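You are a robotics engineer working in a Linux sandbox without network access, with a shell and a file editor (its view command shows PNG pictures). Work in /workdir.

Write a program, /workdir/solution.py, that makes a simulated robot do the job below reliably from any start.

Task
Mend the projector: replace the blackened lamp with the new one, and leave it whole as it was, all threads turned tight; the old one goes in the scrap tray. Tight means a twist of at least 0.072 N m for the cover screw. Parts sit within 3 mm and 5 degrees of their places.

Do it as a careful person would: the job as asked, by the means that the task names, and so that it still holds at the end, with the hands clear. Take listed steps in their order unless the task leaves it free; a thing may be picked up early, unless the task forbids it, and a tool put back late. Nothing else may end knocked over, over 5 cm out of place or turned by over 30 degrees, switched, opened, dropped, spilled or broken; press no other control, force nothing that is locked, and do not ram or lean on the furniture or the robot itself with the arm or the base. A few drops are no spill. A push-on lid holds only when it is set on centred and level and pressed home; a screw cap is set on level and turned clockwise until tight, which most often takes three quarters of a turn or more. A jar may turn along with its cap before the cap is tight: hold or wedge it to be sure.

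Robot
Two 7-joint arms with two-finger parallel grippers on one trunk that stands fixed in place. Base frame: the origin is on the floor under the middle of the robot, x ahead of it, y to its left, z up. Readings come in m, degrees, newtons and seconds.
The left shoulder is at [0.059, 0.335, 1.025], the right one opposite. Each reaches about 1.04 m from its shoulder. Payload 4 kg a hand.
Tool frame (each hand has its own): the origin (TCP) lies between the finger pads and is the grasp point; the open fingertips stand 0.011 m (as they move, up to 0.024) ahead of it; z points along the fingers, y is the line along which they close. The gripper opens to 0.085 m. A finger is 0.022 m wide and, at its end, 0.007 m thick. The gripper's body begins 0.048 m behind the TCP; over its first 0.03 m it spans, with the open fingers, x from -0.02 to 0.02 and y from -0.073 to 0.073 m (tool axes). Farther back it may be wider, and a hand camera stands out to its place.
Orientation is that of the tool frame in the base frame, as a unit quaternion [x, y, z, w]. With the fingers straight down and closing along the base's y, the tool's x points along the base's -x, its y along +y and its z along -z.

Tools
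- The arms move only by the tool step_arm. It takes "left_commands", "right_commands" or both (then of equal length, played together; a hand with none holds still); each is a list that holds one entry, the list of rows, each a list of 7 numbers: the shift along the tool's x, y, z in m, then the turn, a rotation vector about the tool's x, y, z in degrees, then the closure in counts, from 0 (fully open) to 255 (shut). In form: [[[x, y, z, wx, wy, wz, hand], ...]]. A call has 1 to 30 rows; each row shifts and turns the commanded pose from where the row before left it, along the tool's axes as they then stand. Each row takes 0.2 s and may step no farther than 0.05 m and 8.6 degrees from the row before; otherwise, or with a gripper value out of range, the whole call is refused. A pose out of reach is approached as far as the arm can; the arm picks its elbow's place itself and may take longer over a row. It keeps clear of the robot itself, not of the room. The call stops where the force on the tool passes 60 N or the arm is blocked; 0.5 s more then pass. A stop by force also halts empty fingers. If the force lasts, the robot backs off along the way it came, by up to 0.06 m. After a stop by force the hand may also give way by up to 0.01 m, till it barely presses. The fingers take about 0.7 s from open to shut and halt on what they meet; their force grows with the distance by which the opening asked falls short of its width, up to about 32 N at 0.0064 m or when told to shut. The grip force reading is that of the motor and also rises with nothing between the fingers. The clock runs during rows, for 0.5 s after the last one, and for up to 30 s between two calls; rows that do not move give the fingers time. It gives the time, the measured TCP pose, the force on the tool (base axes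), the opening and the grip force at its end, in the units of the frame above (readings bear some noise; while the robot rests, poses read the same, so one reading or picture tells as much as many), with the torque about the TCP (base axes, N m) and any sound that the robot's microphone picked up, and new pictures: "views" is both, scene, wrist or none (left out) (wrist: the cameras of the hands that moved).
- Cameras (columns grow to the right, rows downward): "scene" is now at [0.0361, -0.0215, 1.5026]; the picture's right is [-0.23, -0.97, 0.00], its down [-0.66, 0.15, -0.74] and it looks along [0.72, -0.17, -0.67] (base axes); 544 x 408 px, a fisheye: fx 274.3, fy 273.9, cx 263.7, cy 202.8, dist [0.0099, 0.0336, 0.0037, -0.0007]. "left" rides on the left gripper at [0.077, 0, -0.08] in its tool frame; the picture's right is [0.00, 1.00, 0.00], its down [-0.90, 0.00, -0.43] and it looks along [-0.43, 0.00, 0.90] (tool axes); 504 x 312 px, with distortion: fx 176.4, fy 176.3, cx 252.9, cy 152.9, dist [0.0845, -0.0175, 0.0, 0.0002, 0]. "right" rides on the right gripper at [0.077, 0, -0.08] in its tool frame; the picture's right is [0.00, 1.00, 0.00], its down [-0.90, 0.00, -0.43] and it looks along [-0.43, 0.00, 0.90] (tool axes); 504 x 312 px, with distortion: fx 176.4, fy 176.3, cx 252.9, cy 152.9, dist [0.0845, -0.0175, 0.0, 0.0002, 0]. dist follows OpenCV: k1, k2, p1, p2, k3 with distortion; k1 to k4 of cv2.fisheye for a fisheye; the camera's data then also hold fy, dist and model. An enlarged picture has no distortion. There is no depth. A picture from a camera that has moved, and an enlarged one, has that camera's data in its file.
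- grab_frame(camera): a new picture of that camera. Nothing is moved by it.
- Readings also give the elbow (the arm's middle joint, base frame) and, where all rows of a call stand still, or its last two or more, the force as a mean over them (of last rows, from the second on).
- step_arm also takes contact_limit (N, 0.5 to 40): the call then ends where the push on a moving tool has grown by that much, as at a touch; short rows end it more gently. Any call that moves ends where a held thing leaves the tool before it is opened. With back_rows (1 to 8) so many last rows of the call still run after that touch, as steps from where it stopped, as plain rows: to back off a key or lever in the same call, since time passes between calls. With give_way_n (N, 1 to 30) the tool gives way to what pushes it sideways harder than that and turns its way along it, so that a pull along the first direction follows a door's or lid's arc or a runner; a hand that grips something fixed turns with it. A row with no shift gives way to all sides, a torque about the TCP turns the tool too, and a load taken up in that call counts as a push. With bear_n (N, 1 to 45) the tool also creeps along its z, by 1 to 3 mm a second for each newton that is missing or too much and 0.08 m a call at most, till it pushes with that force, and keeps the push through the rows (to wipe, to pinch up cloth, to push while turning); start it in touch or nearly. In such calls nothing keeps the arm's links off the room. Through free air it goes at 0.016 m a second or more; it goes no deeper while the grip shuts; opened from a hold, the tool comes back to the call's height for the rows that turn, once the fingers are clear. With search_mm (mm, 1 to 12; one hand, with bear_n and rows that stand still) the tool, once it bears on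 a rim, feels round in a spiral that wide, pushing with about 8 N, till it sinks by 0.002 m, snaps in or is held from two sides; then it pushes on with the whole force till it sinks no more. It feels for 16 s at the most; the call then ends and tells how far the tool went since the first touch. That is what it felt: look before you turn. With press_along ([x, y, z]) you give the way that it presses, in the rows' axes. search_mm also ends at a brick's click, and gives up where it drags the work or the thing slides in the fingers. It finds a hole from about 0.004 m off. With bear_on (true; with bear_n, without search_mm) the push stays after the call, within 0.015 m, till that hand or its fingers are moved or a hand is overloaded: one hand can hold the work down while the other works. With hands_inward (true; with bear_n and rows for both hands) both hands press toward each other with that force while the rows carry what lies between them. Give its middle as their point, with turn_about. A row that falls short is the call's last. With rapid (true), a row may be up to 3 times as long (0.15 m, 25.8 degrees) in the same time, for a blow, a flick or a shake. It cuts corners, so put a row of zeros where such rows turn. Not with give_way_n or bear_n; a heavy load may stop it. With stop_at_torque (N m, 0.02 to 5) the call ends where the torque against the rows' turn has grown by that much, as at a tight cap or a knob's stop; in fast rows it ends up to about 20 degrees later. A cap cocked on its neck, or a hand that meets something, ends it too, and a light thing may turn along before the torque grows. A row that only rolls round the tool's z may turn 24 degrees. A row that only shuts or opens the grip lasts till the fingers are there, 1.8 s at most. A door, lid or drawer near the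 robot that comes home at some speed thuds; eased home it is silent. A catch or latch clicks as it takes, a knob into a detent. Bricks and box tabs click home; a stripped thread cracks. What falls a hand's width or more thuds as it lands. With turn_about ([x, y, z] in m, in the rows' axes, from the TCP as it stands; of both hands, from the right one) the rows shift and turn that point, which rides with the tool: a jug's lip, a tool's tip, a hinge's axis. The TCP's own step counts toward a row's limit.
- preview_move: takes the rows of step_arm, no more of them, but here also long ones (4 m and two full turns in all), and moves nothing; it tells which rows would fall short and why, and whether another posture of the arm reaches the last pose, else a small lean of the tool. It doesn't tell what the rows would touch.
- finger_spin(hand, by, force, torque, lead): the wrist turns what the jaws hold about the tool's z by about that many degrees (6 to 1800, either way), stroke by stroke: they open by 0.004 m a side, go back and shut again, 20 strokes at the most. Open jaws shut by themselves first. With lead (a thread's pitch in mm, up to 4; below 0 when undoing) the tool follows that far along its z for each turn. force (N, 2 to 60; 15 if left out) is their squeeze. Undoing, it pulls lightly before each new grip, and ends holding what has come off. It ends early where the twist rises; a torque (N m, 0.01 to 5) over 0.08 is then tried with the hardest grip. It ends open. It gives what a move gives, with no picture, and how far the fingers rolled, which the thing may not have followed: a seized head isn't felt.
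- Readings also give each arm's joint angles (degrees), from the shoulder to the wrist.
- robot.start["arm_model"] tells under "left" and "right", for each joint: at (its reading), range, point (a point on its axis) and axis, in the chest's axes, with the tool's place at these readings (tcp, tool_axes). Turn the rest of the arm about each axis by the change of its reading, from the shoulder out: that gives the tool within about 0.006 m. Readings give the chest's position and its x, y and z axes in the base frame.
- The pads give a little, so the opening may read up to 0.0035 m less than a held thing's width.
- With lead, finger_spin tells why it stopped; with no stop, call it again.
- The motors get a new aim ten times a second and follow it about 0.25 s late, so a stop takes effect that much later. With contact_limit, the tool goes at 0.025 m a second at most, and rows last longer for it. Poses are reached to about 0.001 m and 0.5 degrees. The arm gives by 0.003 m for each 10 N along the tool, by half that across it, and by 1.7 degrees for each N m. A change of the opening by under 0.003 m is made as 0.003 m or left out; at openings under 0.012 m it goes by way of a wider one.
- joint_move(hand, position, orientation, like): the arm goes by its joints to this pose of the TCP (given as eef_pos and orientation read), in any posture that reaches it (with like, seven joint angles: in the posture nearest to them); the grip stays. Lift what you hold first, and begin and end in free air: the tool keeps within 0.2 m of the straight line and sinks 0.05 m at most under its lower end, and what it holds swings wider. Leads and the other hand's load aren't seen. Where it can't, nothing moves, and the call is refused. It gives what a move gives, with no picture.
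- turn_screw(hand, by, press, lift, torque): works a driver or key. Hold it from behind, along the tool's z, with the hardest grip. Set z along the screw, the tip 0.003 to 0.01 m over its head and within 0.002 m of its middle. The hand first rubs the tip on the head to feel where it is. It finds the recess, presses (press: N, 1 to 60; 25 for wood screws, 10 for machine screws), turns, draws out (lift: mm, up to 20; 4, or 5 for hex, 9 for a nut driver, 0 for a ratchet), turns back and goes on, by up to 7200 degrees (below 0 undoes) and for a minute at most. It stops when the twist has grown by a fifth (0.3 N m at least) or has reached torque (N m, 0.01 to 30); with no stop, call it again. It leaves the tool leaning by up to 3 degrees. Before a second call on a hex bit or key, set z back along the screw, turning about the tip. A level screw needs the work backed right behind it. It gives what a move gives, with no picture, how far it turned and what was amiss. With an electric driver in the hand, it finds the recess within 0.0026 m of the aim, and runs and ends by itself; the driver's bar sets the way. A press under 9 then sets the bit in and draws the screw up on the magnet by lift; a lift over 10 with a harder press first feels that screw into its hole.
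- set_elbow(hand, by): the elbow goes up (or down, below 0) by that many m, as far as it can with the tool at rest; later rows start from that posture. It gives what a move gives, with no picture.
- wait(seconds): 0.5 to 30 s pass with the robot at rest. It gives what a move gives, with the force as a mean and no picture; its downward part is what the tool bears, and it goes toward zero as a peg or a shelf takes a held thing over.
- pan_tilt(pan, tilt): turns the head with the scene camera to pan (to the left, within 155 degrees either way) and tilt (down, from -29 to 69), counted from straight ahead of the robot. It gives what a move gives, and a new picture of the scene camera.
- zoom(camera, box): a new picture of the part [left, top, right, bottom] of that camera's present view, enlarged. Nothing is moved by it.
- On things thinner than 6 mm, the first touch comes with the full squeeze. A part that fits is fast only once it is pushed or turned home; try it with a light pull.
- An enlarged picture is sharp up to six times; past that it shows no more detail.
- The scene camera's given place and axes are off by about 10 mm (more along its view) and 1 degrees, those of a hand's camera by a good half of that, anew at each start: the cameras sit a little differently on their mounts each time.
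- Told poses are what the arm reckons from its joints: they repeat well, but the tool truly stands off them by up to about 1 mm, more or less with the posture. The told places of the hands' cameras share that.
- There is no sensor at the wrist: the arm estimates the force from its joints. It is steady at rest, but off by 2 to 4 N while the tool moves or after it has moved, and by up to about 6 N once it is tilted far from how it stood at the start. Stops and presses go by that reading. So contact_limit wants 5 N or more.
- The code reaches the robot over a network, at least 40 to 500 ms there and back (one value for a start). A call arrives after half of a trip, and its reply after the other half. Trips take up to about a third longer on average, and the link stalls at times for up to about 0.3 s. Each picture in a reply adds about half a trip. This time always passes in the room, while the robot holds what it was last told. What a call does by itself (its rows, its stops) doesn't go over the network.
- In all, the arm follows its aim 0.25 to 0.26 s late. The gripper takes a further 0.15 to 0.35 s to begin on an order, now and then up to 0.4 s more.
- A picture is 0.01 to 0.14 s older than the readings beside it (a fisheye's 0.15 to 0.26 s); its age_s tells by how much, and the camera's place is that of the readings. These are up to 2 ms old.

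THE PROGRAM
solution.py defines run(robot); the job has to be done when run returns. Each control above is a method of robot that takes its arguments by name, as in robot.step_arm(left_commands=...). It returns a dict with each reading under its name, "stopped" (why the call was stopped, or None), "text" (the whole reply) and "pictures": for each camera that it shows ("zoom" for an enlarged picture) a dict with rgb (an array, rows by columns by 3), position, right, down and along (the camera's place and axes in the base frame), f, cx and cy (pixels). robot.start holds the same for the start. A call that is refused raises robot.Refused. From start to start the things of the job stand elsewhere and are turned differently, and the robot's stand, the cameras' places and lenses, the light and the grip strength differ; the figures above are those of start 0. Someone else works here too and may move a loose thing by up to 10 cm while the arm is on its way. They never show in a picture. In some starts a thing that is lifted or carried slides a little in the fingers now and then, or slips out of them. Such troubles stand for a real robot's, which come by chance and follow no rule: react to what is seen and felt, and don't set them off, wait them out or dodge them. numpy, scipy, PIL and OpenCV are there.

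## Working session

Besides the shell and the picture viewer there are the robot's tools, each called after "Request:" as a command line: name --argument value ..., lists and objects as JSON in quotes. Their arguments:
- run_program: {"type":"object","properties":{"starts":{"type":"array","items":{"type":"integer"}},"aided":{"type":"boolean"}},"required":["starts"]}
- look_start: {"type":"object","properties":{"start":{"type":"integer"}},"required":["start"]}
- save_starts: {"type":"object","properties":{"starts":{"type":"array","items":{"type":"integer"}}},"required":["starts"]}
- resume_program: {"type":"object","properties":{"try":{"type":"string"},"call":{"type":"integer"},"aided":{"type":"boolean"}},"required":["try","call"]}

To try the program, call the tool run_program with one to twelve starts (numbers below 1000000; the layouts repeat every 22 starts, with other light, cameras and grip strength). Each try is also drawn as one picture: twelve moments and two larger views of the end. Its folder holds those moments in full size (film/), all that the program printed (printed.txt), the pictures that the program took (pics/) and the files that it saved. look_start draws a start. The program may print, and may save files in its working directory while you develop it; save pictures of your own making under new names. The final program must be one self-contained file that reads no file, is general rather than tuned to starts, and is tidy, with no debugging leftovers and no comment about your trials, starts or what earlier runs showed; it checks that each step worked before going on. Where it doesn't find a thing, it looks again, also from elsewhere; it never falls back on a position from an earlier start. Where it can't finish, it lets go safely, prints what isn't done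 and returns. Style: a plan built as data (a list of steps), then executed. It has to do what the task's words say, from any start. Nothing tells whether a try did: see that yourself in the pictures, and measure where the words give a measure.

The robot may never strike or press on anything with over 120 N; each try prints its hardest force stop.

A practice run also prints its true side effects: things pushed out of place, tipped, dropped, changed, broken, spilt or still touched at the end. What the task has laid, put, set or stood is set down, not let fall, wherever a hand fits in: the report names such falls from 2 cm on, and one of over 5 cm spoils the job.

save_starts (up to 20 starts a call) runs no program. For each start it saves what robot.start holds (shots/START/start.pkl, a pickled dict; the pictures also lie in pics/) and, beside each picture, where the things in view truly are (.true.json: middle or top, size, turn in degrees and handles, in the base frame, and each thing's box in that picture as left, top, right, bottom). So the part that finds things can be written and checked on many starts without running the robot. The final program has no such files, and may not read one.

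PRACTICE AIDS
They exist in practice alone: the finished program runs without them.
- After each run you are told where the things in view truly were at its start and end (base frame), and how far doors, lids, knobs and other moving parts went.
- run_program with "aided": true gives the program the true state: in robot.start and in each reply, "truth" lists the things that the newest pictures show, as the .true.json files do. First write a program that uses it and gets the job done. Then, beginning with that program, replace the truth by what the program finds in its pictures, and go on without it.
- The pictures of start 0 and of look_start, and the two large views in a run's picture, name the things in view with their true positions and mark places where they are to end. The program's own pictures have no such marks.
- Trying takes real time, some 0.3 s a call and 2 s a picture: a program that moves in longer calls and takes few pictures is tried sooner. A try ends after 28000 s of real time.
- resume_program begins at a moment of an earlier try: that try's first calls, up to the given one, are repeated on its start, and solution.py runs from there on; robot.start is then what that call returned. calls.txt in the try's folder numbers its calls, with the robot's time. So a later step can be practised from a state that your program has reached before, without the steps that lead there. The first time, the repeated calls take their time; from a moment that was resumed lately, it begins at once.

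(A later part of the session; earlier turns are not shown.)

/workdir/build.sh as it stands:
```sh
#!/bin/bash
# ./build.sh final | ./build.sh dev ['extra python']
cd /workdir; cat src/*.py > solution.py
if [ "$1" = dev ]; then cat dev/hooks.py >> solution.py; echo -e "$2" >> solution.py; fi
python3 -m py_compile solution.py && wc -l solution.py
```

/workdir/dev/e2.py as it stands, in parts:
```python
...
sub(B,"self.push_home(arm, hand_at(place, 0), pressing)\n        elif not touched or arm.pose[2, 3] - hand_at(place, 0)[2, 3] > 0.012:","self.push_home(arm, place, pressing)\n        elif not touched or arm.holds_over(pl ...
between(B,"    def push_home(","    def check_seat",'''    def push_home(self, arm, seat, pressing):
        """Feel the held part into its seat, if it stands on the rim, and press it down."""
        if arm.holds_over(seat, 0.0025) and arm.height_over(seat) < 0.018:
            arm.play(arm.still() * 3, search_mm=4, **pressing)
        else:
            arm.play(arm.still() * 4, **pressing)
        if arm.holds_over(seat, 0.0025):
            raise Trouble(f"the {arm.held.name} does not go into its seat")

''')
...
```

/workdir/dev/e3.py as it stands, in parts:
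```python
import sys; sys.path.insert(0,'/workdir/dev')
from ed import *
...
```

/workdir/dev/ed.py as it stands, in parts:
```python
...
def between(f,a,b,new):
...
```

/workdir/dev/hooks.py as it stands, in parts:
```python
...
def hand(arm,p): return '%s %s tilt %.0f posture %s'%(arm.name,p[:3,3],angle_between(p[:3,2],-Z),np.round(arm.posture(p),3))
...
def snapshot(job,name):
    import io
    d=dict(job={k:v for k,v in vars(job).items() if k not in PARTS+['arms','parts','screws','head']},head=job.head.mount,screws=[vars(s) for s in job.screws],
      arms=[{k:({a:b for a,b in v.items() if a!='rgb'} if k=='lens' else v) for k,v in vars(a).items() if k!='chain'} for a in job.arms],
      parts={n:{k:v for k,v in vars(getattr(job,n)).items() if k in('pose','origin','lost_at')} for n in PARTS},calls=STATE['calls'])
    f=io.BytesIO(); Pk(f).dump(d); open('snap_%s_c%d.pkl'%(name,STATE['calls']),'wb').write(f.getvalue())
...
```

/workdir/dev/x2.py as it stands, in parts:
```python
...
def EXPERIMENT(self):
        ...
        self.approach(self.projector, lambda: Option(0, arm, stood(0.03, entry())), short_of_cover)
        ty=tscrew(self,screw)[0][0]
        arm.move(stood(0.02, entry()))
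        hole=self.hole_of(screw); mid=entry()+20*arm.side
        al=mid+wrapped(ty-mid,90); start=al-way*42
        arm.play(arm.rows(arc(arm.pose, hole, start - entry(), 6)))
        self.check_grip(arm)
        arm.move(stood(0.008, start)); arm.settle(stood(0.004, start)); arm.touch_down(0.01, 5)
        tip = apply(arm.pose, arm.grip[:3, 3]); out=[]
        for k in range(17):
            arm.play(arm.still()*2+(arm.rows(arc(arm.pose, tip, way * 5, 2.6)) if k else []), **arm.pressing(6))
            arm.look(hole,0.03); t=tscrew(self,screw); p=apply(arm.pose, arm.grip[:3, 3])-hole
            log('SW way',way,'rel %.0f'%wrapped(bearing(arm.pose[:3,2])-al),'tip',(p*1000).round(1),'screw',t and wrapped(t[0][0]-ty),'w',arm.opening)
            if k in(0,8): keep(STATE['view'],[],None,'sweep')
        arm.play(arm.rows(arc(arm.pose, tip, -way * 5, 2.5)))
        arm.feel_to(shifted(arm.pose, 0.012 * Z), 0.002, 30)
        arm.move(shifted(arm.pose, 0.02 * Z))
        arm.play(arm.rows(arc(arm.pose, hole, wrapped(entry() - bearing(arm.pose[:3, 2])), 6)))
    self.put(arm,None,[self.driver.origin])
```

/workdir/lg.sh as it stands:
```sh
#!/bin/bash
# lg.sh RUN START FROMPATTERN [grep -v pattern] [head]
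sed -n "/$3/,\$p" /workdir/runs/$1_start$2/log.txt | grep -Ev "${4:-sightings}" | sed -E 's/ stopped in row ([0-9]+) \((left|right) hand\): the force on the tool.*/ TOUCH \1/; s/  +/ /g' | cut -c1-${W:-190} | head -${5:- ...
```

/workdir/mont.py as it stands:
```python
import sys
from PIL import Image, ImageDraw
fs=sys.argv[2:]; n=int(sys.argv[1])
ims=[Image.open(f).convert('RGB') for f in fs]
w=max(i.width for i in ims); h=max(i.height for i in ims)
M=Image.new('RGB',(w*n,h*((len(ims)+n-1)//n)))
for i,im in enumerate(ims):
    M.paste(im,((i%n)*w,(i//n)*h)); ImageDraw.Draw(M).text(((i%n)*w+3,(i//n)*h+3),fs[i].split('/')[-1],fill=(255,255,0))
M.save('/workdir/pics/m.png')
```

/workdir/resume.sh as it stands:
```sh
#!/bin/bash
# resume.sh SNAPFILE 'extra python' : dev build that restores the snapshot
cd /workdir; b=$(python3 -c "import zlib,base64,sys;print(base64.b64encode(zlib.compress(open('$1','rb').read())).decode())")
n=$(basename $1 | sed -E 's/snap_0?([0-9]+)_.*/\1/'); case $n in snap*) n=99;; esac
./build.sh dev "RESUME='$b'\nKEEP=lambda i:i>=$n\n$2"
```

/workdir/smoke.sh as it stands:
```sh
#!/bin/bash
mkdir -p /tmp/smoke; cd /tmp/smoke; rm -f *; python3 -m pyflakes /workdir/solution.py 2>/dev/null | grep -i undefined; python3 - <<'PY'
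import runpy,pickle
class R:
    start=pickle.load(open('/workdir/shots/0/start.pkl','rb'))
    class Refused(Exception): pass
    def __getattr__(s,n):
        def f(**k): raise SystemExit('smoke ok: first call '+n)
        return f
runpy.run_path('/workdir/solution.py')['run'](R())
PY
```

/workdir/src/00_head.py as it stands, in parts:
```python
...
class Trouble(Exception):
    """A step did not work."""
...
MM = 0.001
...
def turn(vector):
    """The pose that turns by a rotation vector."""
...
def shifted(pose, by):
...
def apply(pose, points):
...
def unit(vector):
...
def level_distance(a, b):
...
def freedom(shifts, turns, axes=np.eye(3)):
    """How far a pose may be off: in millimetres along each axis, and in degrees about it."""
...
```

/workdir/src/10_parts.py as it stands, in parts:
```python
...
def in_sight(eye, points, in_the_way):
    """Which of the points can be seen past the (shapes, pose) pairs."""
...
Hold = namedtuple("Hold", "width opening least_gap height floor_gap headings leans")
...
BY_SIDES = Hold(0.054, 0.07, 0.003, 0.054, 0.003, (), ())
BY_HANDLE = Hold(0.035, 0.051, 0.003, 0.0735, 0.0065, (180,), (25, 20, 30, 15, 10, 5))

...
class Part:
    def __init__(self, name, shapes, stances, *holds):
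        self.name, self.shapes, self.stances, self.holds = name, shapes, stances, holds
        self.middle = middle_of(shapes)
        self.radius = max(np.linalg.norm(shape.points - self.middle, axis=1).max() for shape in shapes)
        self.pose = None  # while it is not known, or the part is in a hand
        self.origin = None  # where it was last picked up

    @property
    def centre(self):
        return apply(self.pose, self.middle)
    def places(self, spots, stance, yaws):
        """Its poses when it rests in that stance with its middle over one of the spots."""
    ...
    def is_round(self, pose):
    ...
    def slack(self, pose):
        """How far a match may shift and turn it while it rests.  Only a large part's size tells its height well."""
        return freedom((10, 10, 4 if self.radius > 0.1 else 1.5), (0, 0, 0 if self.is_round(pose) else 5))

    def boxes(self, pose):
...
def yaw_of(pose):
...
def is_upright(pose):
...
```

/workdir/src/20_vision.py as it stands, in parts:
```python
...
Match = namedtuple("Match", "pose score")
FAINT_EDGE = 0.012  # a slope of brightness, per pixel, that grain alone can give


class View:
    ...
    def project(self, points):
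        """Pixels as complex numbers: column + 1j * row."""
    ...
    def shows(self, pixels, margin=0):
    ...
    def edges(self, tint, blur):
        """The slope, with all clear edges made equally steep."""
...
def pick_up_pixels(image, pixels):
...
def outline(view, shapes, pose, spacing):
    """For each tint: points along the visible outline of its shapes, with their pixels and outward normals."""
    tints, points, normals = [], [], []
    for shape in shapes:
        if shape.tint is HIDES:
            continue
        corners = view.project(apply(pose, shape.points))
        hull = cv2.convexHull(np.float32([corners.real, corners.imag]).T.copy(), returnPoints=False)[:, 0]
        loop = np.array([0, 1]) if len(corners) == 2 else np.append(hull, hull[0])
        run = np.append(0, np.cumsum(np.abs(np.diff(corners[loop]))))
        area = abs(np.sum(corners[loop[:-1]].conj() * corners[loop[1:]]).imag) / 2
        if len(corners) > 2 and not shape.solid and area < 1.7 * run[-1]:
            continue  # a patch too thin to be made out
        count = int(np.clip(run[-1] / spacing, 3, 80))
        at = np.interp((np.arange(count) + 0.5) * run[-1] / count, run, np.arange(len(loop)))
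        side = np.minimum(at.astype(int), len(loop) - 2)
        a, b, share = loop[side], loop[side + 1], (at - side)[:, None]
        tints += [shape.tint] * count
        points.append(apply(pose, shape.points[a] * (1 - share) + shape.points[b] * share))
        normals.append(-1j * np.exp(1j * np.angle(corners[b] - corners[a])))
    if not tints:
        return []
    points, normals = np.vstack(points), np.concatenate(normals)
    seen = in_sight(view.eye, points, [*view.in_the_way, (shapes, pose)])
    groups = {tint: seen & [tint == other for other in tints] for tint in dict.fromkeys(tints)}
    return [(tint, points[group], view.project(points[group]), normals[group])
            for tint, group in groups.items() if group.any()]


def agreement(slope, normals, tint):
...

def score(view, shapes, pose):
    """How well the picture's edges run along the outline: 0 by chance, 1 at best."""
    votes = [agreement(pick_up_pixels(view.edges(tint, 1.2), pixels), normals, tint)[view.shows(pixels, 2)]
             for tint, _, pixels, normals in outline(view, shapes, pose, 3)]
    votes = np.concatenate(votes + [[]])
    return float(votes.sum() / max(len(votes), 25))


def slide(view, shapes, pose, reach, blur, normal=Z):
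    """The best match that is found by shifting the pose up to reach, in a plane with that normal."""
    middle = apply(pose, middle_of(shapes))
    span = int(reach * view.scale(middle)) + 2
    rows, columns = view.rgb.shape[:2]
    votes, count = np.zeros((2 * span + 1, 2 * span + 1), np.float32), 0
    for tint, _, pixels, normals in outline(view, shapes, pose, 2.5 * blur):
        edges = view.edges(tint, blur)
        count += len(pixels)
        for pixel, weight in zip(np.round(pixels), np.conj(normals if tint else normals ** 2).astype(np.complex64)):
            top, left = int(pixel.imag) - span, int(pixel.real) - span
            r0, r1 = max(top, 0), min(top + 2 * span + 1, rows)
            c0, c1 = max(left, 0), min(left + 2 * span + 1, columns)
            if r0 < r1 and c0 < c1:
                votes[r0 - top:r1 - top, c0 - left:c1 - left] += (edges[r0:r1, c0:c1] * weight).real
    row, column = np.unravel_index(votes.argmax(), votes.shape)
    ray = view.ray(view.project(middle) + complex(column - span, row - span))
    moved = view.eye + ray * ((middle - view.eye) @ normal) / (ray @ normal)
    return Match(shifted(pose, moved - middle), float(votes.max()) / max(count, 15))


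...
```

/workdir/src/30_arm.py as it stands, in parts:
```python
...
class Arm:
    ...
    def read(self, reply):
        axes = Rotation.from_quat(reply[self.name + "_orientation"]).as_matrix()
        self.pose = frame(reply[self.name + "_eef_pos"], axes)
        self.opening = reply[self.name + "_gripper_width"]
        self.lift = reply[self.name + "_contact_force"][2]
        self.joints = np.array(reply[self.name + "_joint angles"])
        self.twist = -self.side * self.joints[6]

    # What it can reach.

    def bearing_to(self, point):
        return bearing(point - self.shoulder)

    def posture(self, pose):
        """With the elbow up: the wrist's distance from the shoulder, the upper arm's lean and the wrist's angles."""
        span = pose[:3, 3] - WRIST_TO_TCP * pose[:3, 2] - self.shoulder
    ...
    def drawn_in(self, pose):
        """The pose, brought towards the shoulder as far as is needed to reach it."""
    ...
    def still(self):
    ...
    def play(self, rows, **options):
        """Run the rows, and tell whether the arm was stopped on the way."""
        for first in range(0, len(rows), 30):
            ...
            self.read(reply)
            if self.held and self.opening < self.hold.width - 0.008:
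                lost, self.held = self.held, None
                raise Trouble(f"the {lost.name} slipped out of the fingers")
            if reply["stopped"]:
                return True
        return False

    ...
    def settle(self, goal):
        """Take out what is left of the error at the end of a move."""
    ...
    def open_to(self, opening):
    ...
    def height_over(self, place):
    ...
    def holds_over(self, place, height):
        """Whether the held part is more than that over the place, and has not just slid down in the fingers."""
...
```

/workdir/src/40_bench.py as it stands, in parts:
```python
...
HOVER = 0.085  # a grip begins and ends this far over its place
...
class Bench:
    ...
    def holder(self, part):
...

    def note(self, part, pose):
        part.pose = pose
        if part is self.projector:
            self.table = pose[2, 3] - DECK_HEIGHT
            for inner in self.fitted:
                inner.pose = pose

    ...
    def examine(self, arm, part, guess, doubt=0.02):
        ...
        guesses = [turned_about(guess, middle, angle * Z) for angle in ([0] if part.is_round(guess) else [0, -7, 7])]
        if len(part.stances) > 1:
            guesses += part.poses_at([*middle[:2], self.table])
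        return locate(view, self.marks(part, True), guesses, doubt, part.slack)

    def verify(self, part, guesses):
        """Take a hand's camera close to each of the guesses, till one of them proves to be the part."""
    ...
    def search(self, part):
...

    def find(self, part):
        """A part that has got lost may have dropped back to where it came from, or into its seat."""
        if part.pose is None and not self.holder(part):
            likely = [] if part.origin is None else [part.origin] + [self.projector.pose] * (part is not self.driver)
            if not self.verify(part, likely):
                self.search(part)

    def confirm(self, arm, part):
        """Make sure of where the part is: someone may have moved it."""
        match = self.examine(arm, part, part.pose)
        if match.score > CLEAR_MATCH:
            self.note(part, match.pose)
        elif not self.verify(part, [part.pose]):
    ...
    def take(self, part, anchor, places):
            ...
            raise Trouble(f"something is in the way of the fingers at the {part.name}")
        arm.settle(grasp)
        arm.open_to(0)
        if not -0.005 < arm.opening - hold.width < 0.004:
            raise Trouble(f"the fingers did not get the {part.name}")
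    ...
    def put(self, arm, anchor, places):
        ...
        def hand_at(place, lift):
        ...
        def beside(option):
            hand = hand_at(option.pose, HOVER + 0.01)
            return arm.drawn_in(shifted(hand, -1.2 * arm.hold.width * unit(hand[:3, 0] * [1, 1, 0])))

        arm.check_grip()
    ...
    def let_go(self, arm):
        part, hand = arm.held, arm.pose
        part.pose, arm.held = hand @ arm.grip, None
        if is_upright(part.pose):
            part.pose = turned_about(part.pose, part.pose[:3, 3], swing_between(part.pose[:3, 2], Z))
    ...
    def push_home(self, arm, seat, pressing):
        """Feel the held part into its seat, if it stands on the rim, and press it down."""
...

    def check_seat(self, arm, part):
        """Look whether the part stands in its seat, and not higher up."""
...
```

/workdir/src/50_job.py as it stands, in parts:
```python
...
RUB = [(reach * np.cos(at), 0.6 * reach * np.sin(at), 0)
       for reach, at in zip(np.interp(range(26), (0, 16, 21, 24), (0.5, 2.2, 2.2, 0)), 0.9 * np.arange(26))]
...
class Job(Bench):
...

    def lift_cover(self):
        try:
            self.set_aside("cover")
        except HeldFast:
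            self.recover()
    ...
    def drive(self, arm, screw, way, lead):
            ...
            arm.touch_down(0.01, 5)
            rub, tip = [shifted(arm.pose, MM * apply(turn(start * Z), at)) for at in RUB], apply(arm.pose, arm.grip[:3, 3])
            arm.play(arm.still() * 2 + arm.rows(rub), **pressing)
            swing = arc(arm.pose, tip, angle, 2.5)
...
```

View /workdir/pics/m.png

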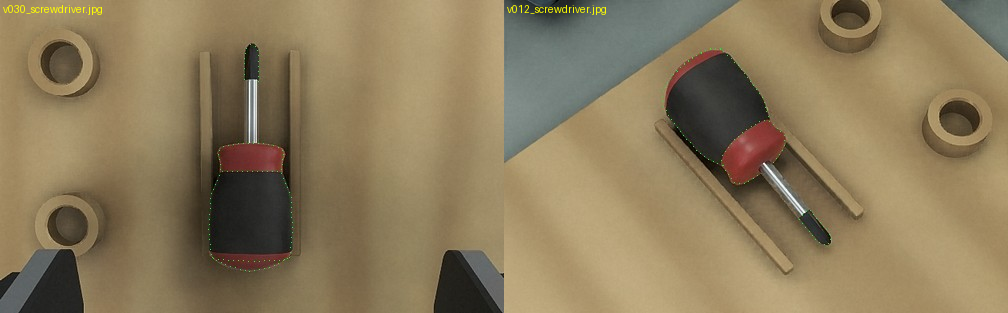

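```bash
cd /workdir && W=200 ./lg.sh 044 6 'STEP 14' 'sightings|slots|examine.*projector' 50; grep -iE "side effect|drop|fell|fall" -r runs/044_start6/*.txt | head
```

```text
 1458 c784 STEP 14 tighten the cover screws real 1424
 1458 c784 plan projector cost 1.1 left [0.5995 0.0689 0.9496] tilt 10 posture [ 0.596 37.115 60.53 13.318]
 1462 c789 plan projector cost 1.0 left [0.6076 0.1327 0.95 ] tilt 10 posture [ 0.582 35.074 59.448 24.156]
 1467 c794 plan screwdriver cost 2.8 right [ 0.6833 -0.0781 0.7776] tilt 5 posture [ 0.688 67.199 73.056 -114.463]
 1482 c800 examine right screwdriver v103 score 0.84 [ 0.6853 -0.1521 0.7569] d 0.20 err [ 1.1 -0.1 1.2] yaw 91.4/-88.0 tilt 83.3/0
 1497 c810 taken screwdriver w 0.0356 g 44.4 j [30.0, 62.8, 21.3, 37.1, -14.0, 83.8, -106.4]
 1497 c811 grip screwdriver v104 sc 0.82 moved [0.4 0.7 0.1] turn [-0.1 1.4 1. ] w 0.0356 new err [ 1. 0.3 -1.2] yaw 90.5/-89.0 tilt 85.1/0
 1497 c811 swing right 0 radial 33 gate 2 merit 48 entry 33 start 78 angle -55 w 0.0356 tilt 80
 1501 c812 REFUSED joint_move it found no way there; nothing moved
 1501 c812 REFUSED joint_move it found no way there; nothing moved
 1505 c813 JOINT_MOVE [8.3, 50.3, -16.3, 47.1, -44.7, 51.3, -89.4]
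 1505 c813 REFUSED joint_move it found no way there; nothing moved
 1507 c814 JOINT_MOVE [0.9, 49.0, -30.3, 57.1, -58.1, 29.1, -82.7]
 1509 c815 JOINT_MOVE [-7.2, 47.7, -46.0, 67.8, -71.1, 5.6, -75.0]
 1511 c816 JOINT_MOVE [-15.3, 46.0, -60.5, 78.1, -85.1, -15.8, -67.3]
 1513 c817 JOINT_MOVE [-23.5, 44.5, -76.1, 88.7, -97.1, -39.1, -60.8]
 1515 c818 JOINT_MOVE [-32.3, 42.7, -91.5, 99.1, -110.2, -61.2, -53.0]
 1523 c823 grip screwdriver v106 sc 0.89 moved [-0.4 -0.1 1.1] turn [-0. -0.6 -0. ] w 0.0356 new err [ 1.6 -0.2 -0.1] yaw 77.8/-97.0 tilt 0.7/85
 1529 c826 right 11 {'contact_limit': 5} [0.6498, 0.031, 0.9619] F [2.1, 1.8, 1.1] T -0.14 w 0.0356 g 44.5 j [-28, 88, -84, 88, 12, 18, -101] TOUCH 10
 1535 c827 right 28 {'bear_n': 4.9} [0.6496, 0.0306, 0.9618] F [2.9, 2.5, 3.3] T -0.11 w 0.0356 g 44.5 j [-28, 88, -83, 88, 11, 18, -100] 
 1540 c828 right 23 {'bear_n': 4.9} [0.6377, 0.0408, 0.9611] F [1.6, -0.5, 6.3] T 0.14 w 0.0356 g 44.4 j [-2, 78, -74, 116, -13, -86, -108] 
 1542 c829 right 3 {} [0.6385, 0.0391, 0.961] F [0.4, 2.6, 5.2] T -0.65 w 0.0356 g 44.8 j [-6, 78, -74, 118, -11, -79, -107] 
 1544 c830 right 7 {'contact_limit': 30} [0.6386, 0.0399, 0.969] F [0.9, 0.8, -2.7] T -0.44 w 0.0356 g 44.1 j [-6, 77, -75, 117, -13, -79, -107] 
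 1548 c834 grip screwdriver v107 sc 0.87 moved [ 0. -0.3 0.2] turn [-0. -0.6 -0.2] w 0.0356 new err [ 0. -0.9 -1.5] yaw 32.9/-146.0 tilt 43.8/41
 1548 c834 swing right 1 radial 37 gate 2 merit 48 entry 38 start 74 angle -55 w 0.0356 tilt 79
 1553 c836 JOINT_MOVE [-32.0, 45.3, -94.4, 98.9, -107.8, -64.4, -54.2]
 1561 c841 grip screwdriver v109 sc 0.90 moved [-0. -0.1 0.2] turn [-0. 0.2 -0.1] w 0.0356 new err [ 2.2 0.4 -0.9] yaw 73.5/-98.0 tilt 0.2/85
 1569 c847 right 11 {'contact_limit': 5} [0.6598, 0.1095, 0.9626] F [2.9, 2.7, 0.8] T 0.04 w 0.0356 g 44.4 j [-18, 84, -79, 86, -3, 6, -91] TOUCH 8
 1576 c848 right 28 {'bear_n': 4.0} [0.66, 0.1091, 0.9618] F [3.7, 1.6, 3.3] T 0.11 w 0.0356 g 44.2 j [-18, 85, -79, 87, -4, 5, -91] 
 1581 c849 right 23 {'bear_n': 4.0} [0.6496, 0.119, 0.9611] F [1.2, -2.2, 3.1] T 0.07 w 0.0356 g 43.5 j [10, 84, -80, 102, -14, -90, -100] 
 1582 c850 right 3 {} [0.6503, 0.1181, 0.9612] F [0.6, 1.2, 2.5] T -0.47 w 0.0356 g 44.1 j [6, 84, -80, 104, -13, -85, -100] 
 1584 c851 right 7 {'contact_limit': 30} [0.6503, 0.1187, 0.9729] F [0.2, 2.3, -2.2] T -0.68 w 0.0356 g 44.0 j [6, 83, -81, 104, -15, -84, -99] 
 1588 c854 taken screwdriver w 0.0349 g 41.7 j [3.5, 66.2, -94.3, 67.9, -90.0, -74.0, -37.5]
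 1588 c855 grip screwdriver v110 sc 0.87 moved [ 0.1 -0.2 -0.7] turn [-0. -0.2 -0.2] w 0.0349 new err [ 0.3 -0.6 -0.5] yaw 37.6/-143.0 tilt 43.5/41
 1591 c856 REFUSED joint_move it found no way there; nothing moved
 1591 c856 REFUSED joint_move it found no way there; nothing moved
 1598 c857 JOINT_MOVE [-3.9, 47.7, -65.8, 71.2, -58.3, -22.4, 22.6]
 1598 c857 REFUSED joint_move it found no way there; nothing moved
 1601 c858 JOINT_MOVE [-7.6, 42.0, -56.2, 73.8, -42.8, -2.3, 45.4]
 1604 c859 JOINT_MOVE [-11.0, 36.1, -45.9, 76.4, -33.4, 17.8, 73.9]
 1606 c860 JOINT_MOVE [-15.3, 30.8, -37.5, 78.7, -18.6, 37.9, 97.6]
 1608 c861 JOINT_MOVE [-19.7, 25.0, -28.6, 81.5, -6.0, 57.7, 122.9]
 1610 c862 JOINT_MOVE [-22.7, 19.1, -17.9, 84.1, 6.2, 77.9, 148.9]
 1617 c863 TROUBLE the screwdriver slipped out of the fingers ['drive_screws', 'put_driver_back', 'carry', 'put', 'go', 'travel', 'move', 'play']
 1620 c865 STEP 14 tighten the cover screws real 1574
 1624 c868 examine right screwdriver v111 score 0.34 [ 0.6965 -0.1239 0.7565] d 0.28 err [ 28.7 118. 2.9] yaw 94.6/118.0 tilt 83.3/100
 1624 c869 examine right screwdriver v112 score 0.30 [ 0.6954 -0.1246 0.7561] d 0.28 err [ 26.7 117.2 2.4] yaw 95.8/118.0 tilt 83.3/100
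 1642 c879 examine right screwdriver v114 score 0.74 [ 0.6352 -0.1605 0.7537] d 0.28 err [-1.4 -3.8 -0.1] yaw -54.3/118.0 tilt 83.5/100
 1642 c880 examine right screwdriver v115 score 0.74 [ 0.6356 -0.16 0.7521] d 0.28 err [-0.8 -3.1 -1.7] yaw -54.2/118.0 tilt 83.5/100
 1653 c885 examine left screwdriver v116 score 0.19 [0.9323 0.2076 0.7548] d 0.33 err [226.1 423.6 1. ] yaw 153.5/118.0 tilt 83.5/100
```

```bash
cd /workdir && W=200 ./lg.sh 044 2 'STEP 2' 'sightings' 30;  W=200 ./lg.sh 044 13 'STEP 4' 'sightings|examine|plan' 24
```

```text
 88 c61 STEP 2 stand the new lamp within reach real 176
 95 c65 spots v016 [[0.61, -0.23], [0.66, -0.23], [0.59, -0.18]]
 95 c65 plan new lamp cost 15.3 right [ 0.8023 -0.0496 0.7675] tilt 50 posture [ 0.583 64.234 22.575 -126.367]
 103 c68 examine right new lamp v017 score 0.83 [ 0.8138 -0.0487 0.753 ] d 0.21 err [-0.7 0.4 1. ] yaw 0.3/-90.0 tilt 90.0/90
 115 c76 TROUBLE the fingers did not get the new lamp ['stand_ready', 'move_to_free_spot', 'carry', 'take']
 122 c80 STEP 2 stand the new lamp within reach real 196
 128 c83 spots v018 [[0.61, -0.23], [0.66, -0.23], [0.59, -0.18]]
 128 c83 plan new lamp cost 15.4 right [ 0.8025 -0.0488 0.7675] tilt 50 posture [ 0.584 64.295 22.652 -125.968]
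 136 c86 examine right new lamp v019 score 0.26 [ 0.8364 -0.0218 0.7532] d 0.21 err [ -0.8 112.1 0.2] yaw -12.5/90.0 tilt 90.0/90
 146 c90 ELBOW [-21.8, 67.3, -53.7, 63.0, 19.6, 41.0, 51.0] [-4.6, 56.7, -8.3, 64.0, -40.1, 45.8, 86.1] None
 146 c91 examine right new lamp v020 score 0.36 [ 0.8698 -0.0213 0.7533] d 0.27 err [-15.1 139.1 0.3] yaw 134.3/90.0 tilt 90.0/90
 146 c92 examine right new lamp v021 score 0.60 [0.878 0.0205 0.7535] d 0.30 err [ -9.7 143.3 0.5] yaw -142.9/90.0 tilt 90.0/90
 146 c92 TROUBLE no hand can take the new lamp to its place ['stand_ready', 'move_to_free_spot', 'carry', 'take', 'ap', 'approach', 'p', 'plan', 'cheapest']
 151 c94 STEP 2 stand the new lamp within reach real 213
 155 c97 spots v022 [[0.57, 0.58], [0.62, 0.6], [0.67, 0.61], [0.71, 0.58], [0.57, 0.53], [0.62, 0.55], [0.61, -0.23], [0.57, 0.48], [0.54, 0.63], [0.66, -0.23], [0.67, 0.55], [0.55, 0.43]]
 155 c97 TROUBLE no hand can take the new lamp to its place ['stand_ready', 'move_to_free_spot', 'carry', 'take', 'ap', 'approach', 'p', 'plan', 'cheapest']
 155 c97 STEP 2 stand the new lamp within reach real 220
 159 c99 spots v023 [[0.57, 0.58], [0.62, 0.6], [0.67, 0.61], [0.71, 0.58], [0.57, 0.53], [0.62, 0.55], [0.61, -0.23], [0.57, 0.48], [0.54, 0.63], [0.66, -0.23], [0.67, 0.55], [0.55, 0.43]]
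 159 c99 TROUBLE no hand can take the new lamp to its place ['stand_ready', 'move_to_free_spot', 'carry', 'take', 'ap', 'approach', 'p', 'plan', 'cheapest']
 159 c99 Could not stand the new lamp within reach: no hand can take the new lamp to its place.
 159 c99 Not done: stand the new lamp within reach; break the cover screws loose; undo the first screw; undo the second screw; take the cover off; take the heat shield off; put the blackened lamp in t
 159 c99 END real 225
 374 c205 STEP 4 undo the first screw real 408
 387 c212 left 19 {'contact_limit': 6} [0.7225, 0.0691, 0.9087] F [-0.1, -0.4, 2.3] T -0.08 w 0.0 g 19.3 j [22, 60, 1, 34, -1, 80, 1] TOUCH 18
 394 c216 left 19 {'contact_limit': 6} [0.7339, 0.0519, 0.912] F [-0.2, -0.1, 1.6] T 0.02 w 0.0 g 18.5 j [22, 64, 1, 23, -1, 86, 1] TOUCH 16
 421 c232 left 19 {'contact_limit': 6} [0.7347, 0.0525, 0.9119] F [0.2, 0.8, 1.1] T 0.0 w 0.0 g 23.4 j [27, 66, 27, 22, -26, 88, 6] TOUCH 14
 425 c235 spin 0 1 7 height -0.1 hold False seated 3.3
 433 c239 left 19 {'contact_limit': 6} [0.7227, 0.0683, 0.9086] F [0.5, 0.6, 2.2] T -0.04 w 0.0 g 19.0 j [28, 60, 27, 35, -24, 81, 10] TOUCH 19
 461 c256 left 19 {'contact_limit': 6} [0.7358, 0.0512, 0.9122] F [1.5, -0.4, 1.5] T 0.01 w 0.0 g 18.9 j [27, 65, 26, 22, -24, 88, 6] TOUCH 15
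 465 c259 spin 0 1 8 height 0.3 hold False seated 3.3
 473 c263 left 19 {'contact_limit': 6} [0.7233, 0.0682, 0.9087] F [0.1, -0.3, 1.3] T 0.03 w 0.0 g 18.8 j [28, 60, 26, 34, -23, 82, 9] TOUCH 18
 500 c280 left 19 {'contact_limit': 6} [0.7352, 0.0512, 0.9119] F [0.0, -1.0, 0.2] T 0.01 w 0.0 g 19.0 j [26, 66, 23, 21, -22, 88, 5] TOUCH 16
 504 c283 spin 0 1 7 height -0.1 hold False seated 3.3
 512 c287 left 19 {'contact_limit': 6} [0.7228, 0.0684, 0.9089] F [-0.8, -0.2, 1.5] T -0.08 w 0.0 g 18.7 j [28, 60, 23, 35, -20, 81, 8] TOUCH 19
 540 c304 left 19 {'contact_limit': 6} [0.7355, 0.0513, 0.9118] F [-1.4, 0.7, 2.0] T -0.16 w 0.0 g 18.7 j [27, 66, 28, 22, -26, 89, 6] TOUCH 15
 544 c307 spin 0 1 8 height -0.4 hold False seated 3.3
 544 c307 TROUBLE the screw does not come up ['undo_screw']
 548 c309 STEP 4 undo the first screw real 531
 558 c315 left 19 {'contact_limit': 6} [0.723, 0.0684, 0.9086] F [-0.1, 0.3, 3.5] T -0.02 w 0.0 g 19.3 j [28, 61, 27, 34, -24, 82, 9] TOUCH 18
 587 c332 left 19 {'contact_limit': 6} [0.7346, 0.0515, 0.912] F [-1.0, -2.2, 1.9] T 0.06 w 0.0 g 19.4 j [28, 65, 29, 23, -27, 88, 6] TOUCH 16
 592 c335 spin 0 1 7 height 0.1 hold False seated 3.3
 600 c339 left 19 {'contact_limit': 6} [0.7222, 0.0688, 0.9085] F [-1.2, -0.2, 1.1] T 0.02 w 0.0 g 18.8 j [29, 61, 28, 34, -26, 82, 10] TOUCH 18
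 627 c356 left 19 {'contact_limit': 6} [0.7348, 0.0515, 0.9119] F [0.6, -0.2, 1.6] T -0.08 w 0.0 g 19.2 j [27, 65, 30, 23, -28, 88, 7] TOUCH 14
 631 c359 spin 0 1 7 height 0.1 hold False seated 3.3
 640 c363 left 19 {'contact_limit': 6} [0.7226, 0.0683, 0.9086] F [-0.1, -0.5, 2.1] T -0.16 w 0.0 g 19.1 j [29, 61, 29, 34, -26, 82, 10] TOUCH 19
 668 c380 left 19 {'contact_limit': 6} [0.7348, 0.0515, 0.912] F [0.0, -0.6, 0.5] T -0.03 w 0.0 g 19.5 j [28, 65, 31, 23, -29, 88, 7] TOUCH 15
```

```bash
cd /workdir && ls runs/044_start6 | grep -v "^v[0-9]\|snap"; cat runs/044_start6/printed.txt | tail; W=220 ./lg.sh 044 6 'slipped' 'sightings' 60 | tail -32; python3 mont.py 2 runs/044_start2/v017*.jpg runs/044_start2/v019*.jpg runs/044_start2/v016*.jpg runs/044_start2/v018*.jpg
```

```text
calls.txt
film
film.png
log.txt
pics
printed.txt
solution.py
The projector is mended.
 1617 c863 TROUBLE the screwdriver slipped out of the fingers ['drive_screws', 'put_driver_back', 'carry', 'put', 'go', 'travel', 'move', 'play']
 1620 c865 STEP 14 tighten the cover screws real 1574
 1624 c868 examine right screwdriver v111 score 0.34 [ 0.6965 -0.1239 0.7565] d 0.28 err [ 28.7 118. 2.9] yaw 94.6/118.0 tilt 83.3/100
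 1624 c869 examine right screwdriver v112 score 0.30 [ 0.6954 -0.1246 0.7561] d 0.28 err [ 26.7 117.2 2.4] yaw 95.8/118.0 tilt 83.3/100
 1642 c879 examine right screwdriver v114 score 0.74 [ 0.6352 -0.1605 0.7537] d 0.28 err [-1.4 -3.8 -0.1] yaw -54.3/118.0 tilt 83.5/100
 1642 c880 examine right screwdriver v115 score 0.74 [ 0.6356 -0.16 0.7521] d 0.28 err [-0.8 -3.1 -1.7] yaw -54.2/118.0 tilt 83.5/100
 1653 c885 examine left screwdriver v116 score 0.19 [0.9323 0.2076 0.7548] d 0.33 err [226.1 423.6 1. ] yaw 153.5/118.0 tilt 83.5/100
 1653 c886 examine left screwdriver v117 score 0.42 [0.955 0.2065 0.7548] d 0.34 err [246.8 417.8 1. ] yaw 159.7/118.0 tilt 83.5/100
 1660 c890 examine left screwdriver v118 score 0.48 [ 0.7059 -0.273 0.7551] d 0.30 err [ 19.4 -36.6 1.3] yaw 118.5/118.0 tilt 83.5/100
 1660 c891 examine left screwdriver v119 score 0.45 [ 0.7072 -0.2718 0.7558] d 0.30 err [ 19.9 -35.9 2. ] yaw 119.7/118.0 tilt 83.5/100
 1660 c891 plan screwdriver cost 2.0 right [ 0.6814 -0.2233 0.7745] tilt 20 posture [ 0.686 68.569 80.675 128.128]
 1670 c896 examine right screwdriver v120 score 0.83 [ 0.6359 -0.1601 0.7467] d 0.23 err [-1.2 -3.7 -7.1] yaw -55.1/118.0 tilt 83.5/100
 1685 c906 taken screwdriver w 0.034 g 44.3 j [0.2, 63.3, -4.3, 39.8, -12.9, 88.1, 124.1]
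 1685 c907 grip screwdriver v121 sc 0.87 moved [ 6.1 12.2 -7.7] turn [-0.6 0.3 10.6] w 0.034 new err [-1.9 -3.4 2.7] yaw -65.2/109.0 tilt 83.3/100
 1697 c912 grip screwdriver v122 sc 0.84 moved [ 0.3 -0.3 -0.3] turn [ 0. 0. -0.] w 0.0336 new err [ 5.3 -1.5 3.8] yaw 91.1/-96.0 tilt 65.4/94
 1710 c918 right 30 {'contact_limit': 6} [0.6815, -0.0715, 0.7796] F [-0.3, 0.9, 3.9] T -0.18 w 0.0332 g 44.8 j [32, 66, 28, 46, -25, 72, -90] TOUCH 19
 1716 c923 examine right screwdriver v123 score 0.59 [ 0.687 -0.1429 0.7367] d 0.22 err [ 4. 2.2 -2.7] yaw 93.0/-93.0 tilt 65.2/100
 1724 c927 ELBOW [73.9, 49.7, 41.2, 91.3, 14.0, 38.0, -87.6] [61.8, 45.3, 19.4, 90.6, 38.2, 44.3, -106.4] None
 1724 c928 examine right screwdriver v124 score 0.55 [ 0.6913 -0.143 0.7369] d 0.30 err [ 3.9 1.6 -2.6] yaw 98.9/-93.0 tilt 65.2/100
 1724 c929 examine right screwdriver v125 score 0.54 [ 0.6917 -0.143 0.7364] d 0.30 err [ 4.3 1.7 -3. ] yaw 98.9/-93.0 tilt 65.2/100
 1741 c939 examine right screwdriver v127 score 0.87 [ 0.6887 -0.1512 0.7562] d 0.25 err [ 3.7 -1.3 2.4] yaw 94.8/-93.0 tilt 83.5/100
 1741 c940 examine right screwdriver v128 score 0.86 [ 0.6887 -0.1518 0.7569] d 0.25 err [ 3.7 -1.9 3. ] yaw 94.8/-93.0 tilt 83.5/100
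 1741 c940 plan projector cost 1.7 right [ 0.6343 -0.018 0.936 ] tilt 10 posture [ 0.657 48.128 71.731 51.822]
 1747 c944 examine right projector v129 score 0.99 [0.6591 0.085 0.8072] d 0.23 err [ 0.7 -0.9 0. ] yaw -121.0/-121.0 tilt 0.0/0
 1747 c945 slots 0 v130 score 0.86 bearing 37.2 off [1.2 0.6] true [38.0] [(-52.0, 0, 0.887, [-0.2, 1.0])]
 1747 c945 plan projector cost 1.3 right [0.6178 0.0777 0.9366] tilt 10 posture [ 0.677 51.73 72.067 9.647]
 1752 c949 examine right projector v131 score 0.98 [0.6585 0.0852 0.807 ] d 0.23 err [ 0.1 -0.8 -0.2] yaw -121.0/-121.0 tilt 0.0/0
 1752 c950 slots 1 v132 score 0.86 bearing 32.8 off [ 0.7 -0.3] true [33.0] [(-57.0, 0, 0.887, [-0.4, 0.8])]
 1752 c950 STEP 15 take the hands clear real 1672
 1757 c952 The projector is mended.
 1757 c952 END real 1674
```

View /workdir/pics/m.png

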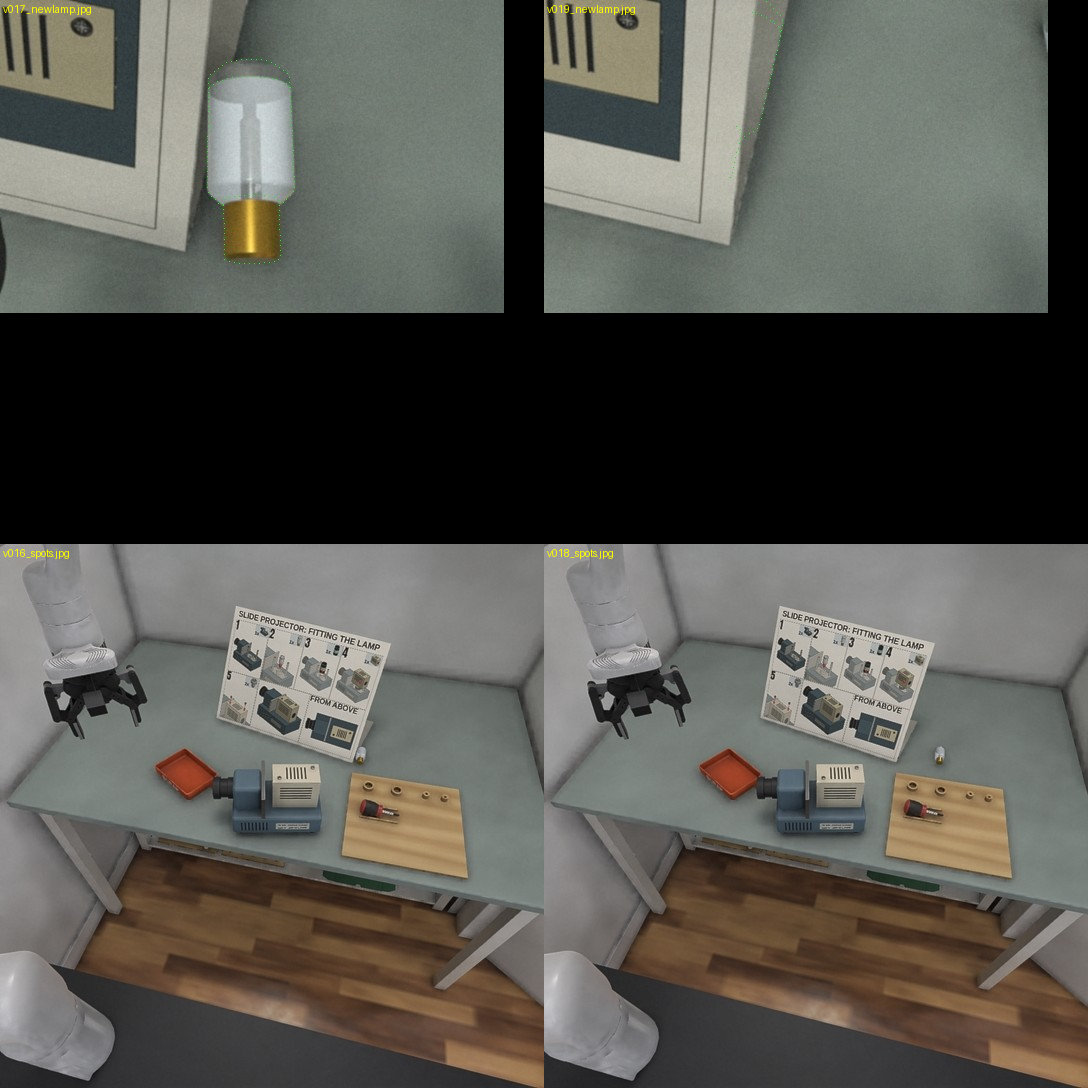

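```bash
cd /workdir && for f in runs/04[0-4]_start*/log.txt runs/03[5-9]_start*/log.txt; do grep -m2 -E "examine .* projector.* d 0\.[34]" $f | tail -1 | sed -E 's/.*err \[ *([-0-9.]+) +([-0-9.]+) +([-0-9.]+) *\].*/\3/' | grep -v examine; done | sort -n | tr '\n' ' '
```

```text
-2.7 -2.3 -2.1 -1.3 -1.2 -1.2 -1.1 -1.1 -1.1 -1. -0.9 -0.7 -0.7 -0.6 -0.5 -0.5 -0.5 -0.4 -0.4 -0.3 -0.3 -0.3 -0.3 -0.2 -0.2 -0.2 -0. 0.1 0.1 0.2 0.2 0.3 0.3 0.4 0.6 0.8 1. 1. 10.4 12.1 
```

```bash
cd /workdir && for f in runs/04*_start*/log.txt runs/03*_start*/log.txt; do if grep -q "STEP 11" $f; then echo "== $f"; sed -n '/STEP 11/,/STEP 12/p' $f | grep -E "grip cover|touched|home|seat|TROUBLE|examine.*projector|bear_n" | sed -E 's/ +/ /g; s/posture.*//; s/ j \[.*\]//; s/stopped in row.*//' | cut -c1-150 | tail -9; fi; done | head -90
```

```text
== runs/044_start10/log.txt
 1099 c623 grip cover v097 sc 0.94 moved [-0. 0.1 0.1] turn [0. 0.1 0. ] w 0.054 new err [ 0.3 -0.9 -1.3] yaw -46.2/-46.0 tilt 0.3/0
 1105 c627 examine left projector v098 score 0.93 [0.5651 0.3841 0.804 ] d 0.25 err [ 0.3 -1.5 -3.2] yaw -45.4/-45.0 tilt 0.0/0
 1107 c629 grip cover v099 sc 0.94 moved [-0.1 0.1 0.1] turn [-0. -0. -0.] w 0.054 new err [ 0.1 -0.6 -0.5] yaw -45.1/-45.0 tilt 0.3/0
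 1122 c636 touched [0. 0.1 2.5] left [0.5647 0.3849 0.8687] tilt 0 
 1123 c637 left 4 {'bear_n': 8.8} [0.5649, 0.3851, 0.8686] F [-2.0, 1.2, 6.6] T -0.09 w 0.054 g 31.9 
 1123 c637 home [0.2 0.2 2.4]
 1130 c642 examine left projector v100 score 0.99 [0.5653 0.3846 0.8064] d 0.25 err [ 0.5 -1.1 -0.8] yaw -45.4/-45.0 tilt 0.0/0
 1130 c643 seat cover v101 [0.99 0.99 0.42] err [-0.7 -0.4 -0.8] yaw -45.4/-45.0 tilt 0.0/0
== runs/044_start16/log.txt
 931 c536 grip cover v084 sc 0.98 moved [-0.1 -0.2 0.1] turn [ 0.1 -0.1 0.1] w 0.0541 new err [ 0.6 0.5 -1.1] yaw -31.1/-31.0 tilt 0.1/0
 937 c540 examine left projector v085 score 0.93 [0.6038 0.4127 0.8026] d 0.24 err [ 0.7 0.1 -4.6] yaw -30.8/-31.0 tilt 0.0/0
 939 c542 grip cover v086 sc 0.97 moved [-0.1 -0.1 0. ] turn [ 0. -0.1 0.1] w 0.0541 new err [ 0.4 0.3 -0.4] yaw -31.1/-31.0 tilt 0.1/0
 952 c548 touched [0.2 0.5 3.9] left [0.6042 0.4132 0.8684] tilt 0 
 952 c549 grip cover v087 sc 0.97 moved [0.1 0. 0.1] turn [-0. 0. 0.] w 0.0541 new err [ 0.2 0.2 -0.8] yaw -30.6/-30.0 tilt 0.2/0
 971 c550 left 3 {'search_mm': 4, 'bear_n': 9.4} [0.6019, 0.4116, 0.8645] F [4.2, -1.9, 9.7] T -0.25 w 0.0541 g 20.0
 971 c550 home [-1.5 -1.3 -0.1]
 978 c555 examine left projector v088 score 0.98 [0.6023 0.4116 0.8069] d 0.23 err [-0.5 0.6 -0.3] yaw -31.4/-31.0 tilt 0.0/0
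 978 c556 seat cover v089 [0.98 0.98 0.39] err [ 0.3 0.6 -0.3] yaw -31.4/-31.0 tilt 0.0/0
== runs/044_start6/log.txt
 943 c518 grip cover v077 sc 0.97 moved [-0. 0. -0.] turn [-0.1 -0.2 0. ] w 0.054 new err [-0.8 0.5 1.3] yaw -117.0/-117.0 tilt 0.6/0
 946 c521 examine left projector v078 score 0.79 [0.6612 0.0883 0.8069] d 0.23 err [-1.6 0.6 -0.3] yaw -118.3/-119.0 tilt 0.0/0
 948 c523 grip cover v079 sc 0.97 moved [-0. 0. 0.] turn [-0. -0. -0.] w 0.054 new err [-0.2 -0. 0.7] yaw -117.9/-118.0 tilt 0.4/0
 962 c530 touched [ 0.2 -0.1 3.5] left [0.6621 0.0884 0.8719] tilt 0 
 962 c531 grip cover v080 sc 0.96 moved [-0.2 0. 0.1] turn [ 0. -0.2 0.1] w 0.054 new err [-0.4 0. 1.1] yaw -118.5/-118.0 tilt 0.3/0
 980 c532 left 3 {'search_mm': 4, 'bear_n': 9.5} [0.6571, 0.086, 0.8688] F [9.0, -5.5, 6.6] T 0.05 w 0.054 g 44.4
 980 c532 home [-4. -2.4 0.3]
 987 c537 examine left projector v081 score 0.97 [0.6573 0.0861 0.8076] d 0.24 err [-1.4 0.3 0.4] yaw -120.7/-121.0 tilt 0.0/0
 987 c538 seat cover v082 [0.97 0.97 0.32] err [-0.7 0.1 0.4] yaw -120.7/-121.0 tilt 0.0/0
```

```bash
cd /workdir && cp -r src src_old_044 && python3 - <<'EOF'
import sys; sys.path.insert(0,'/workdir/dev'); from ed import *
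# A: hidden outline
sub(V,'''FAINT_EDGE = 0.012  # a slope of brightness, per pixel, that grain alone can give
''','''FAINT_EDGE = 0.012  # a slope of brightness, per pixel, that grain alone can give
UNSEEN = -9999 - 9999j  # the pixel of a point that another thing hides
''')
sub(V,'''    seen = in_sight(view.eye, points, [*view.in_the_way, (shapes, pose)])
    groups = {tint: seen & [tint == other for other in tints] for tint in dict.fromkeys(tints)}
    return [(tint, points[group], view.project(points[group]), normals[group])
            for tint, group in groups.items() if group.any()]
''','''    facing = in_sight(view.eye, points, [(shapes, pose)])
    pixels = np.where(in_sight(view.eye, points, view.in_the_way), view.project(points), UNSEEN)
    groups = {tint: facing & [tint == other for other in tints] for tint in dict.fromkeys(tints)}
    return [(tint, points[group], pixels[group], normals[group]) for tint, group in groups.items() if group.any()]
''')
sub(V,'"""For each tint: points along the visible outline of its shapes,','"""For each tint: points along the outline of its shapes,')
between(V,'def score(','def slide(','''def score(view, shapes, pose):
    """How well the picture's edges run along the outline: 0 by chance, 1 at best, and less if little of it shows."""
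    votes, shown, total = 0, 0, 0
    for tint, _, pixels, normals in outline(view, shapes, pose, 3):
        seen = view.shows(pixels, 2)
        votes += agreement(pick_up_pixels(view.edges(tint, 1.2), pixels[seen]), normals[seen], tint).sum()
        shown, total = shown + seen.sum(), total + len(pixels)
    return float(votes / max(shown, 0.4 * total, 25))


''')
# B: lost parts
sub(P,'''        self.origin = None  # where it was last picked up
''','''        self.origin = None  # where it was last picked up
        self.lost_at = None  # where the hand was when it last let go
        self.give = 4 if self.radius > 0.1 else 1.5  # millimetres that a match may raise or lower it
''')
sub(P,'''        """How far a match may shift and turn it while it rests.  Only a large part's size tells its height well."""
        return freedom((10, 10, 4 if self.radius > 0.1 else 1.5), (0, 0, 0 if self.is_round(pose) else 5))
''','''        """How far a match may shift and turn it while it rests."""
        return freedom((10, 10, self.give), (0, 0, 0 if self.is_round(pose) else 5))
''')
sub(A,'''        self.twist = -self.side * self.joints[6]
''','''        self.twist = -self.side * self.joints[6]
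        if self.held and self.opening < self.hold.width - 0.008:
            raise Trouble(f"the {self.give_up().name} slipped out of the fingers")

    def give_up(self):
        part, self.held = self.held, None
        part.lost_at = apply(self.pose @ self.grip, part.middle)
        return part
''')
sub(A,'''            if self.held and self.opening < self.hold.width - 0.008:
                lost, self.held = self.held, None
                raise Trouble(f"the {lost.name} slipped out of the fingers")
''','')
between(B,'    def find(self, part):','    def confirm(','''    def find(self, part):
        """A part that has got lost may have dropped back to where it came from, into its seat, or on the table."""
        if part.pose is None and not self.holder(part):
            likely = []
            if part.lost_at is not None:
                likely = [pose for pose in (part.origin, self.projector.pose)
                          if level_distance(apply(pose, part.middle), part.lost_at) < 0.03]
                likely += part.places([[*part.lost_at[:2], self.table]], part.stances[0], [yaw_of(part.origin)])
            if not self.verify(part, likely):
                self.search(part)

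''')
sub(B,'''        part, hand = arm.held, arm.pose
        part.pose, arm.held = hand @ arm.grip, None
''','''        part, hand = arm.give_up(), arm.pose
        part.pose = hand @ arm.grip
''')
# C
sub(B,'''        if len(part.stances) > 1:
            guesses +=''','''        if not is_upright(part.stances[-1].pose):
            guesses +=''')
sub(B,'''    def note(self, part, pose):
        part.pose = pose
''','''    def note(self, part, pose):
        if part is self.cover and pose[:3, 0] @ self.projector.pose[:3, 0] < 0:
            pose = pose @ turn(180 * Z)  # it looks the same from both ends
        part.pose = pose
''')
sub(J,'''    def lift_cover(self):
        try:
''','''    def lift_cover(self):
        self.projector.give = 0  # without the cover, too little of it shows to tell its height
        try:
''')
sub(B,'''        arm.settle(grasp)
        arm.open_to(0)
        if not -0.005''','''        for higher in (0, 0.002, 0.004):  # the fingers may close on the holder that the part lies in
            arm.open_to(hold.opening)
            arm.settle(shifted(grasp, higher * Z))
            arm.open_to(0)
            if arm.opening < hold.width + 0.004:
                break
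        if not -0.005''')
sub(P,'BY_HANDLE = Hold(0.035, 0.051, 0.003, 0.0735, 0.0065,','BY_HANDLE = Hold(0.035, 0.051, 0.003, 0.0735, 0.007,')
# D
sub(B,'''            hand = hand_at(option.pose, HOVER + 0.01)
            return arm.drawn_in(shifted(hand, -1.2 * arm.hold.width * unit(hand[:3, 0] * [1, 1, 0])))
''','''            hand = hand_at(option.pose, HOVER + part.radius - 0.02)
            return arm.drawn_in(shifted(hand, -1.2 * part.radius * unit(hand[:3, 0] * [1, 1, 0])))
''')
# E
between(B,'    def push_home(','    def check_seat(','''    def push_home(self, arm, seat, pressing):
        """Press the held part down; if it then stands on the rim, feel it into its seat."""
        arm.play(arm.still() * 4, **pressing)
        if arm.holds_over(seat, 0.003) and arm.height_over(seat) < 0.018:
            arm.play(arm.still() * 3, search_mm=4, **pressing)
        if arm.holds_over(seat, 0.003):
            raise Trouble(f"the {arm.held.name} does not go into its seat")

''')
sub(J,'''            rub, tip = [shifted(arm.pose, MM * apply(turn(start * Z), at)) for at in RUB], apply(arm.pose, arm.grip[:3, 3])
''','''            tip = apply(arm.pose, arm.grip[:3, 3])
            rub = [shifted(arm.pose, MM * apply(turn(start * Z), at)) for at in RUB]
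''')
EOF
sed -i "s/if k in('pose','origin','lost_at')/if k in('pose','origin','lost_at','give')/" dev/hooks.py
./resume.sh runs/044_start13/snap_04_c205.pkl 'ATTEMPTS=1\nVERBOSE=True\nKEEP=lambda i:False\nRETREAT=[]\ndef EXPERIMENT(job):\n    job.spin(job.screws[0],LOOSEN,[STROKE]*3)' && ./smoke.sh
```

```text
1834 solution.pysmoke ok: first call pan_tilt
```

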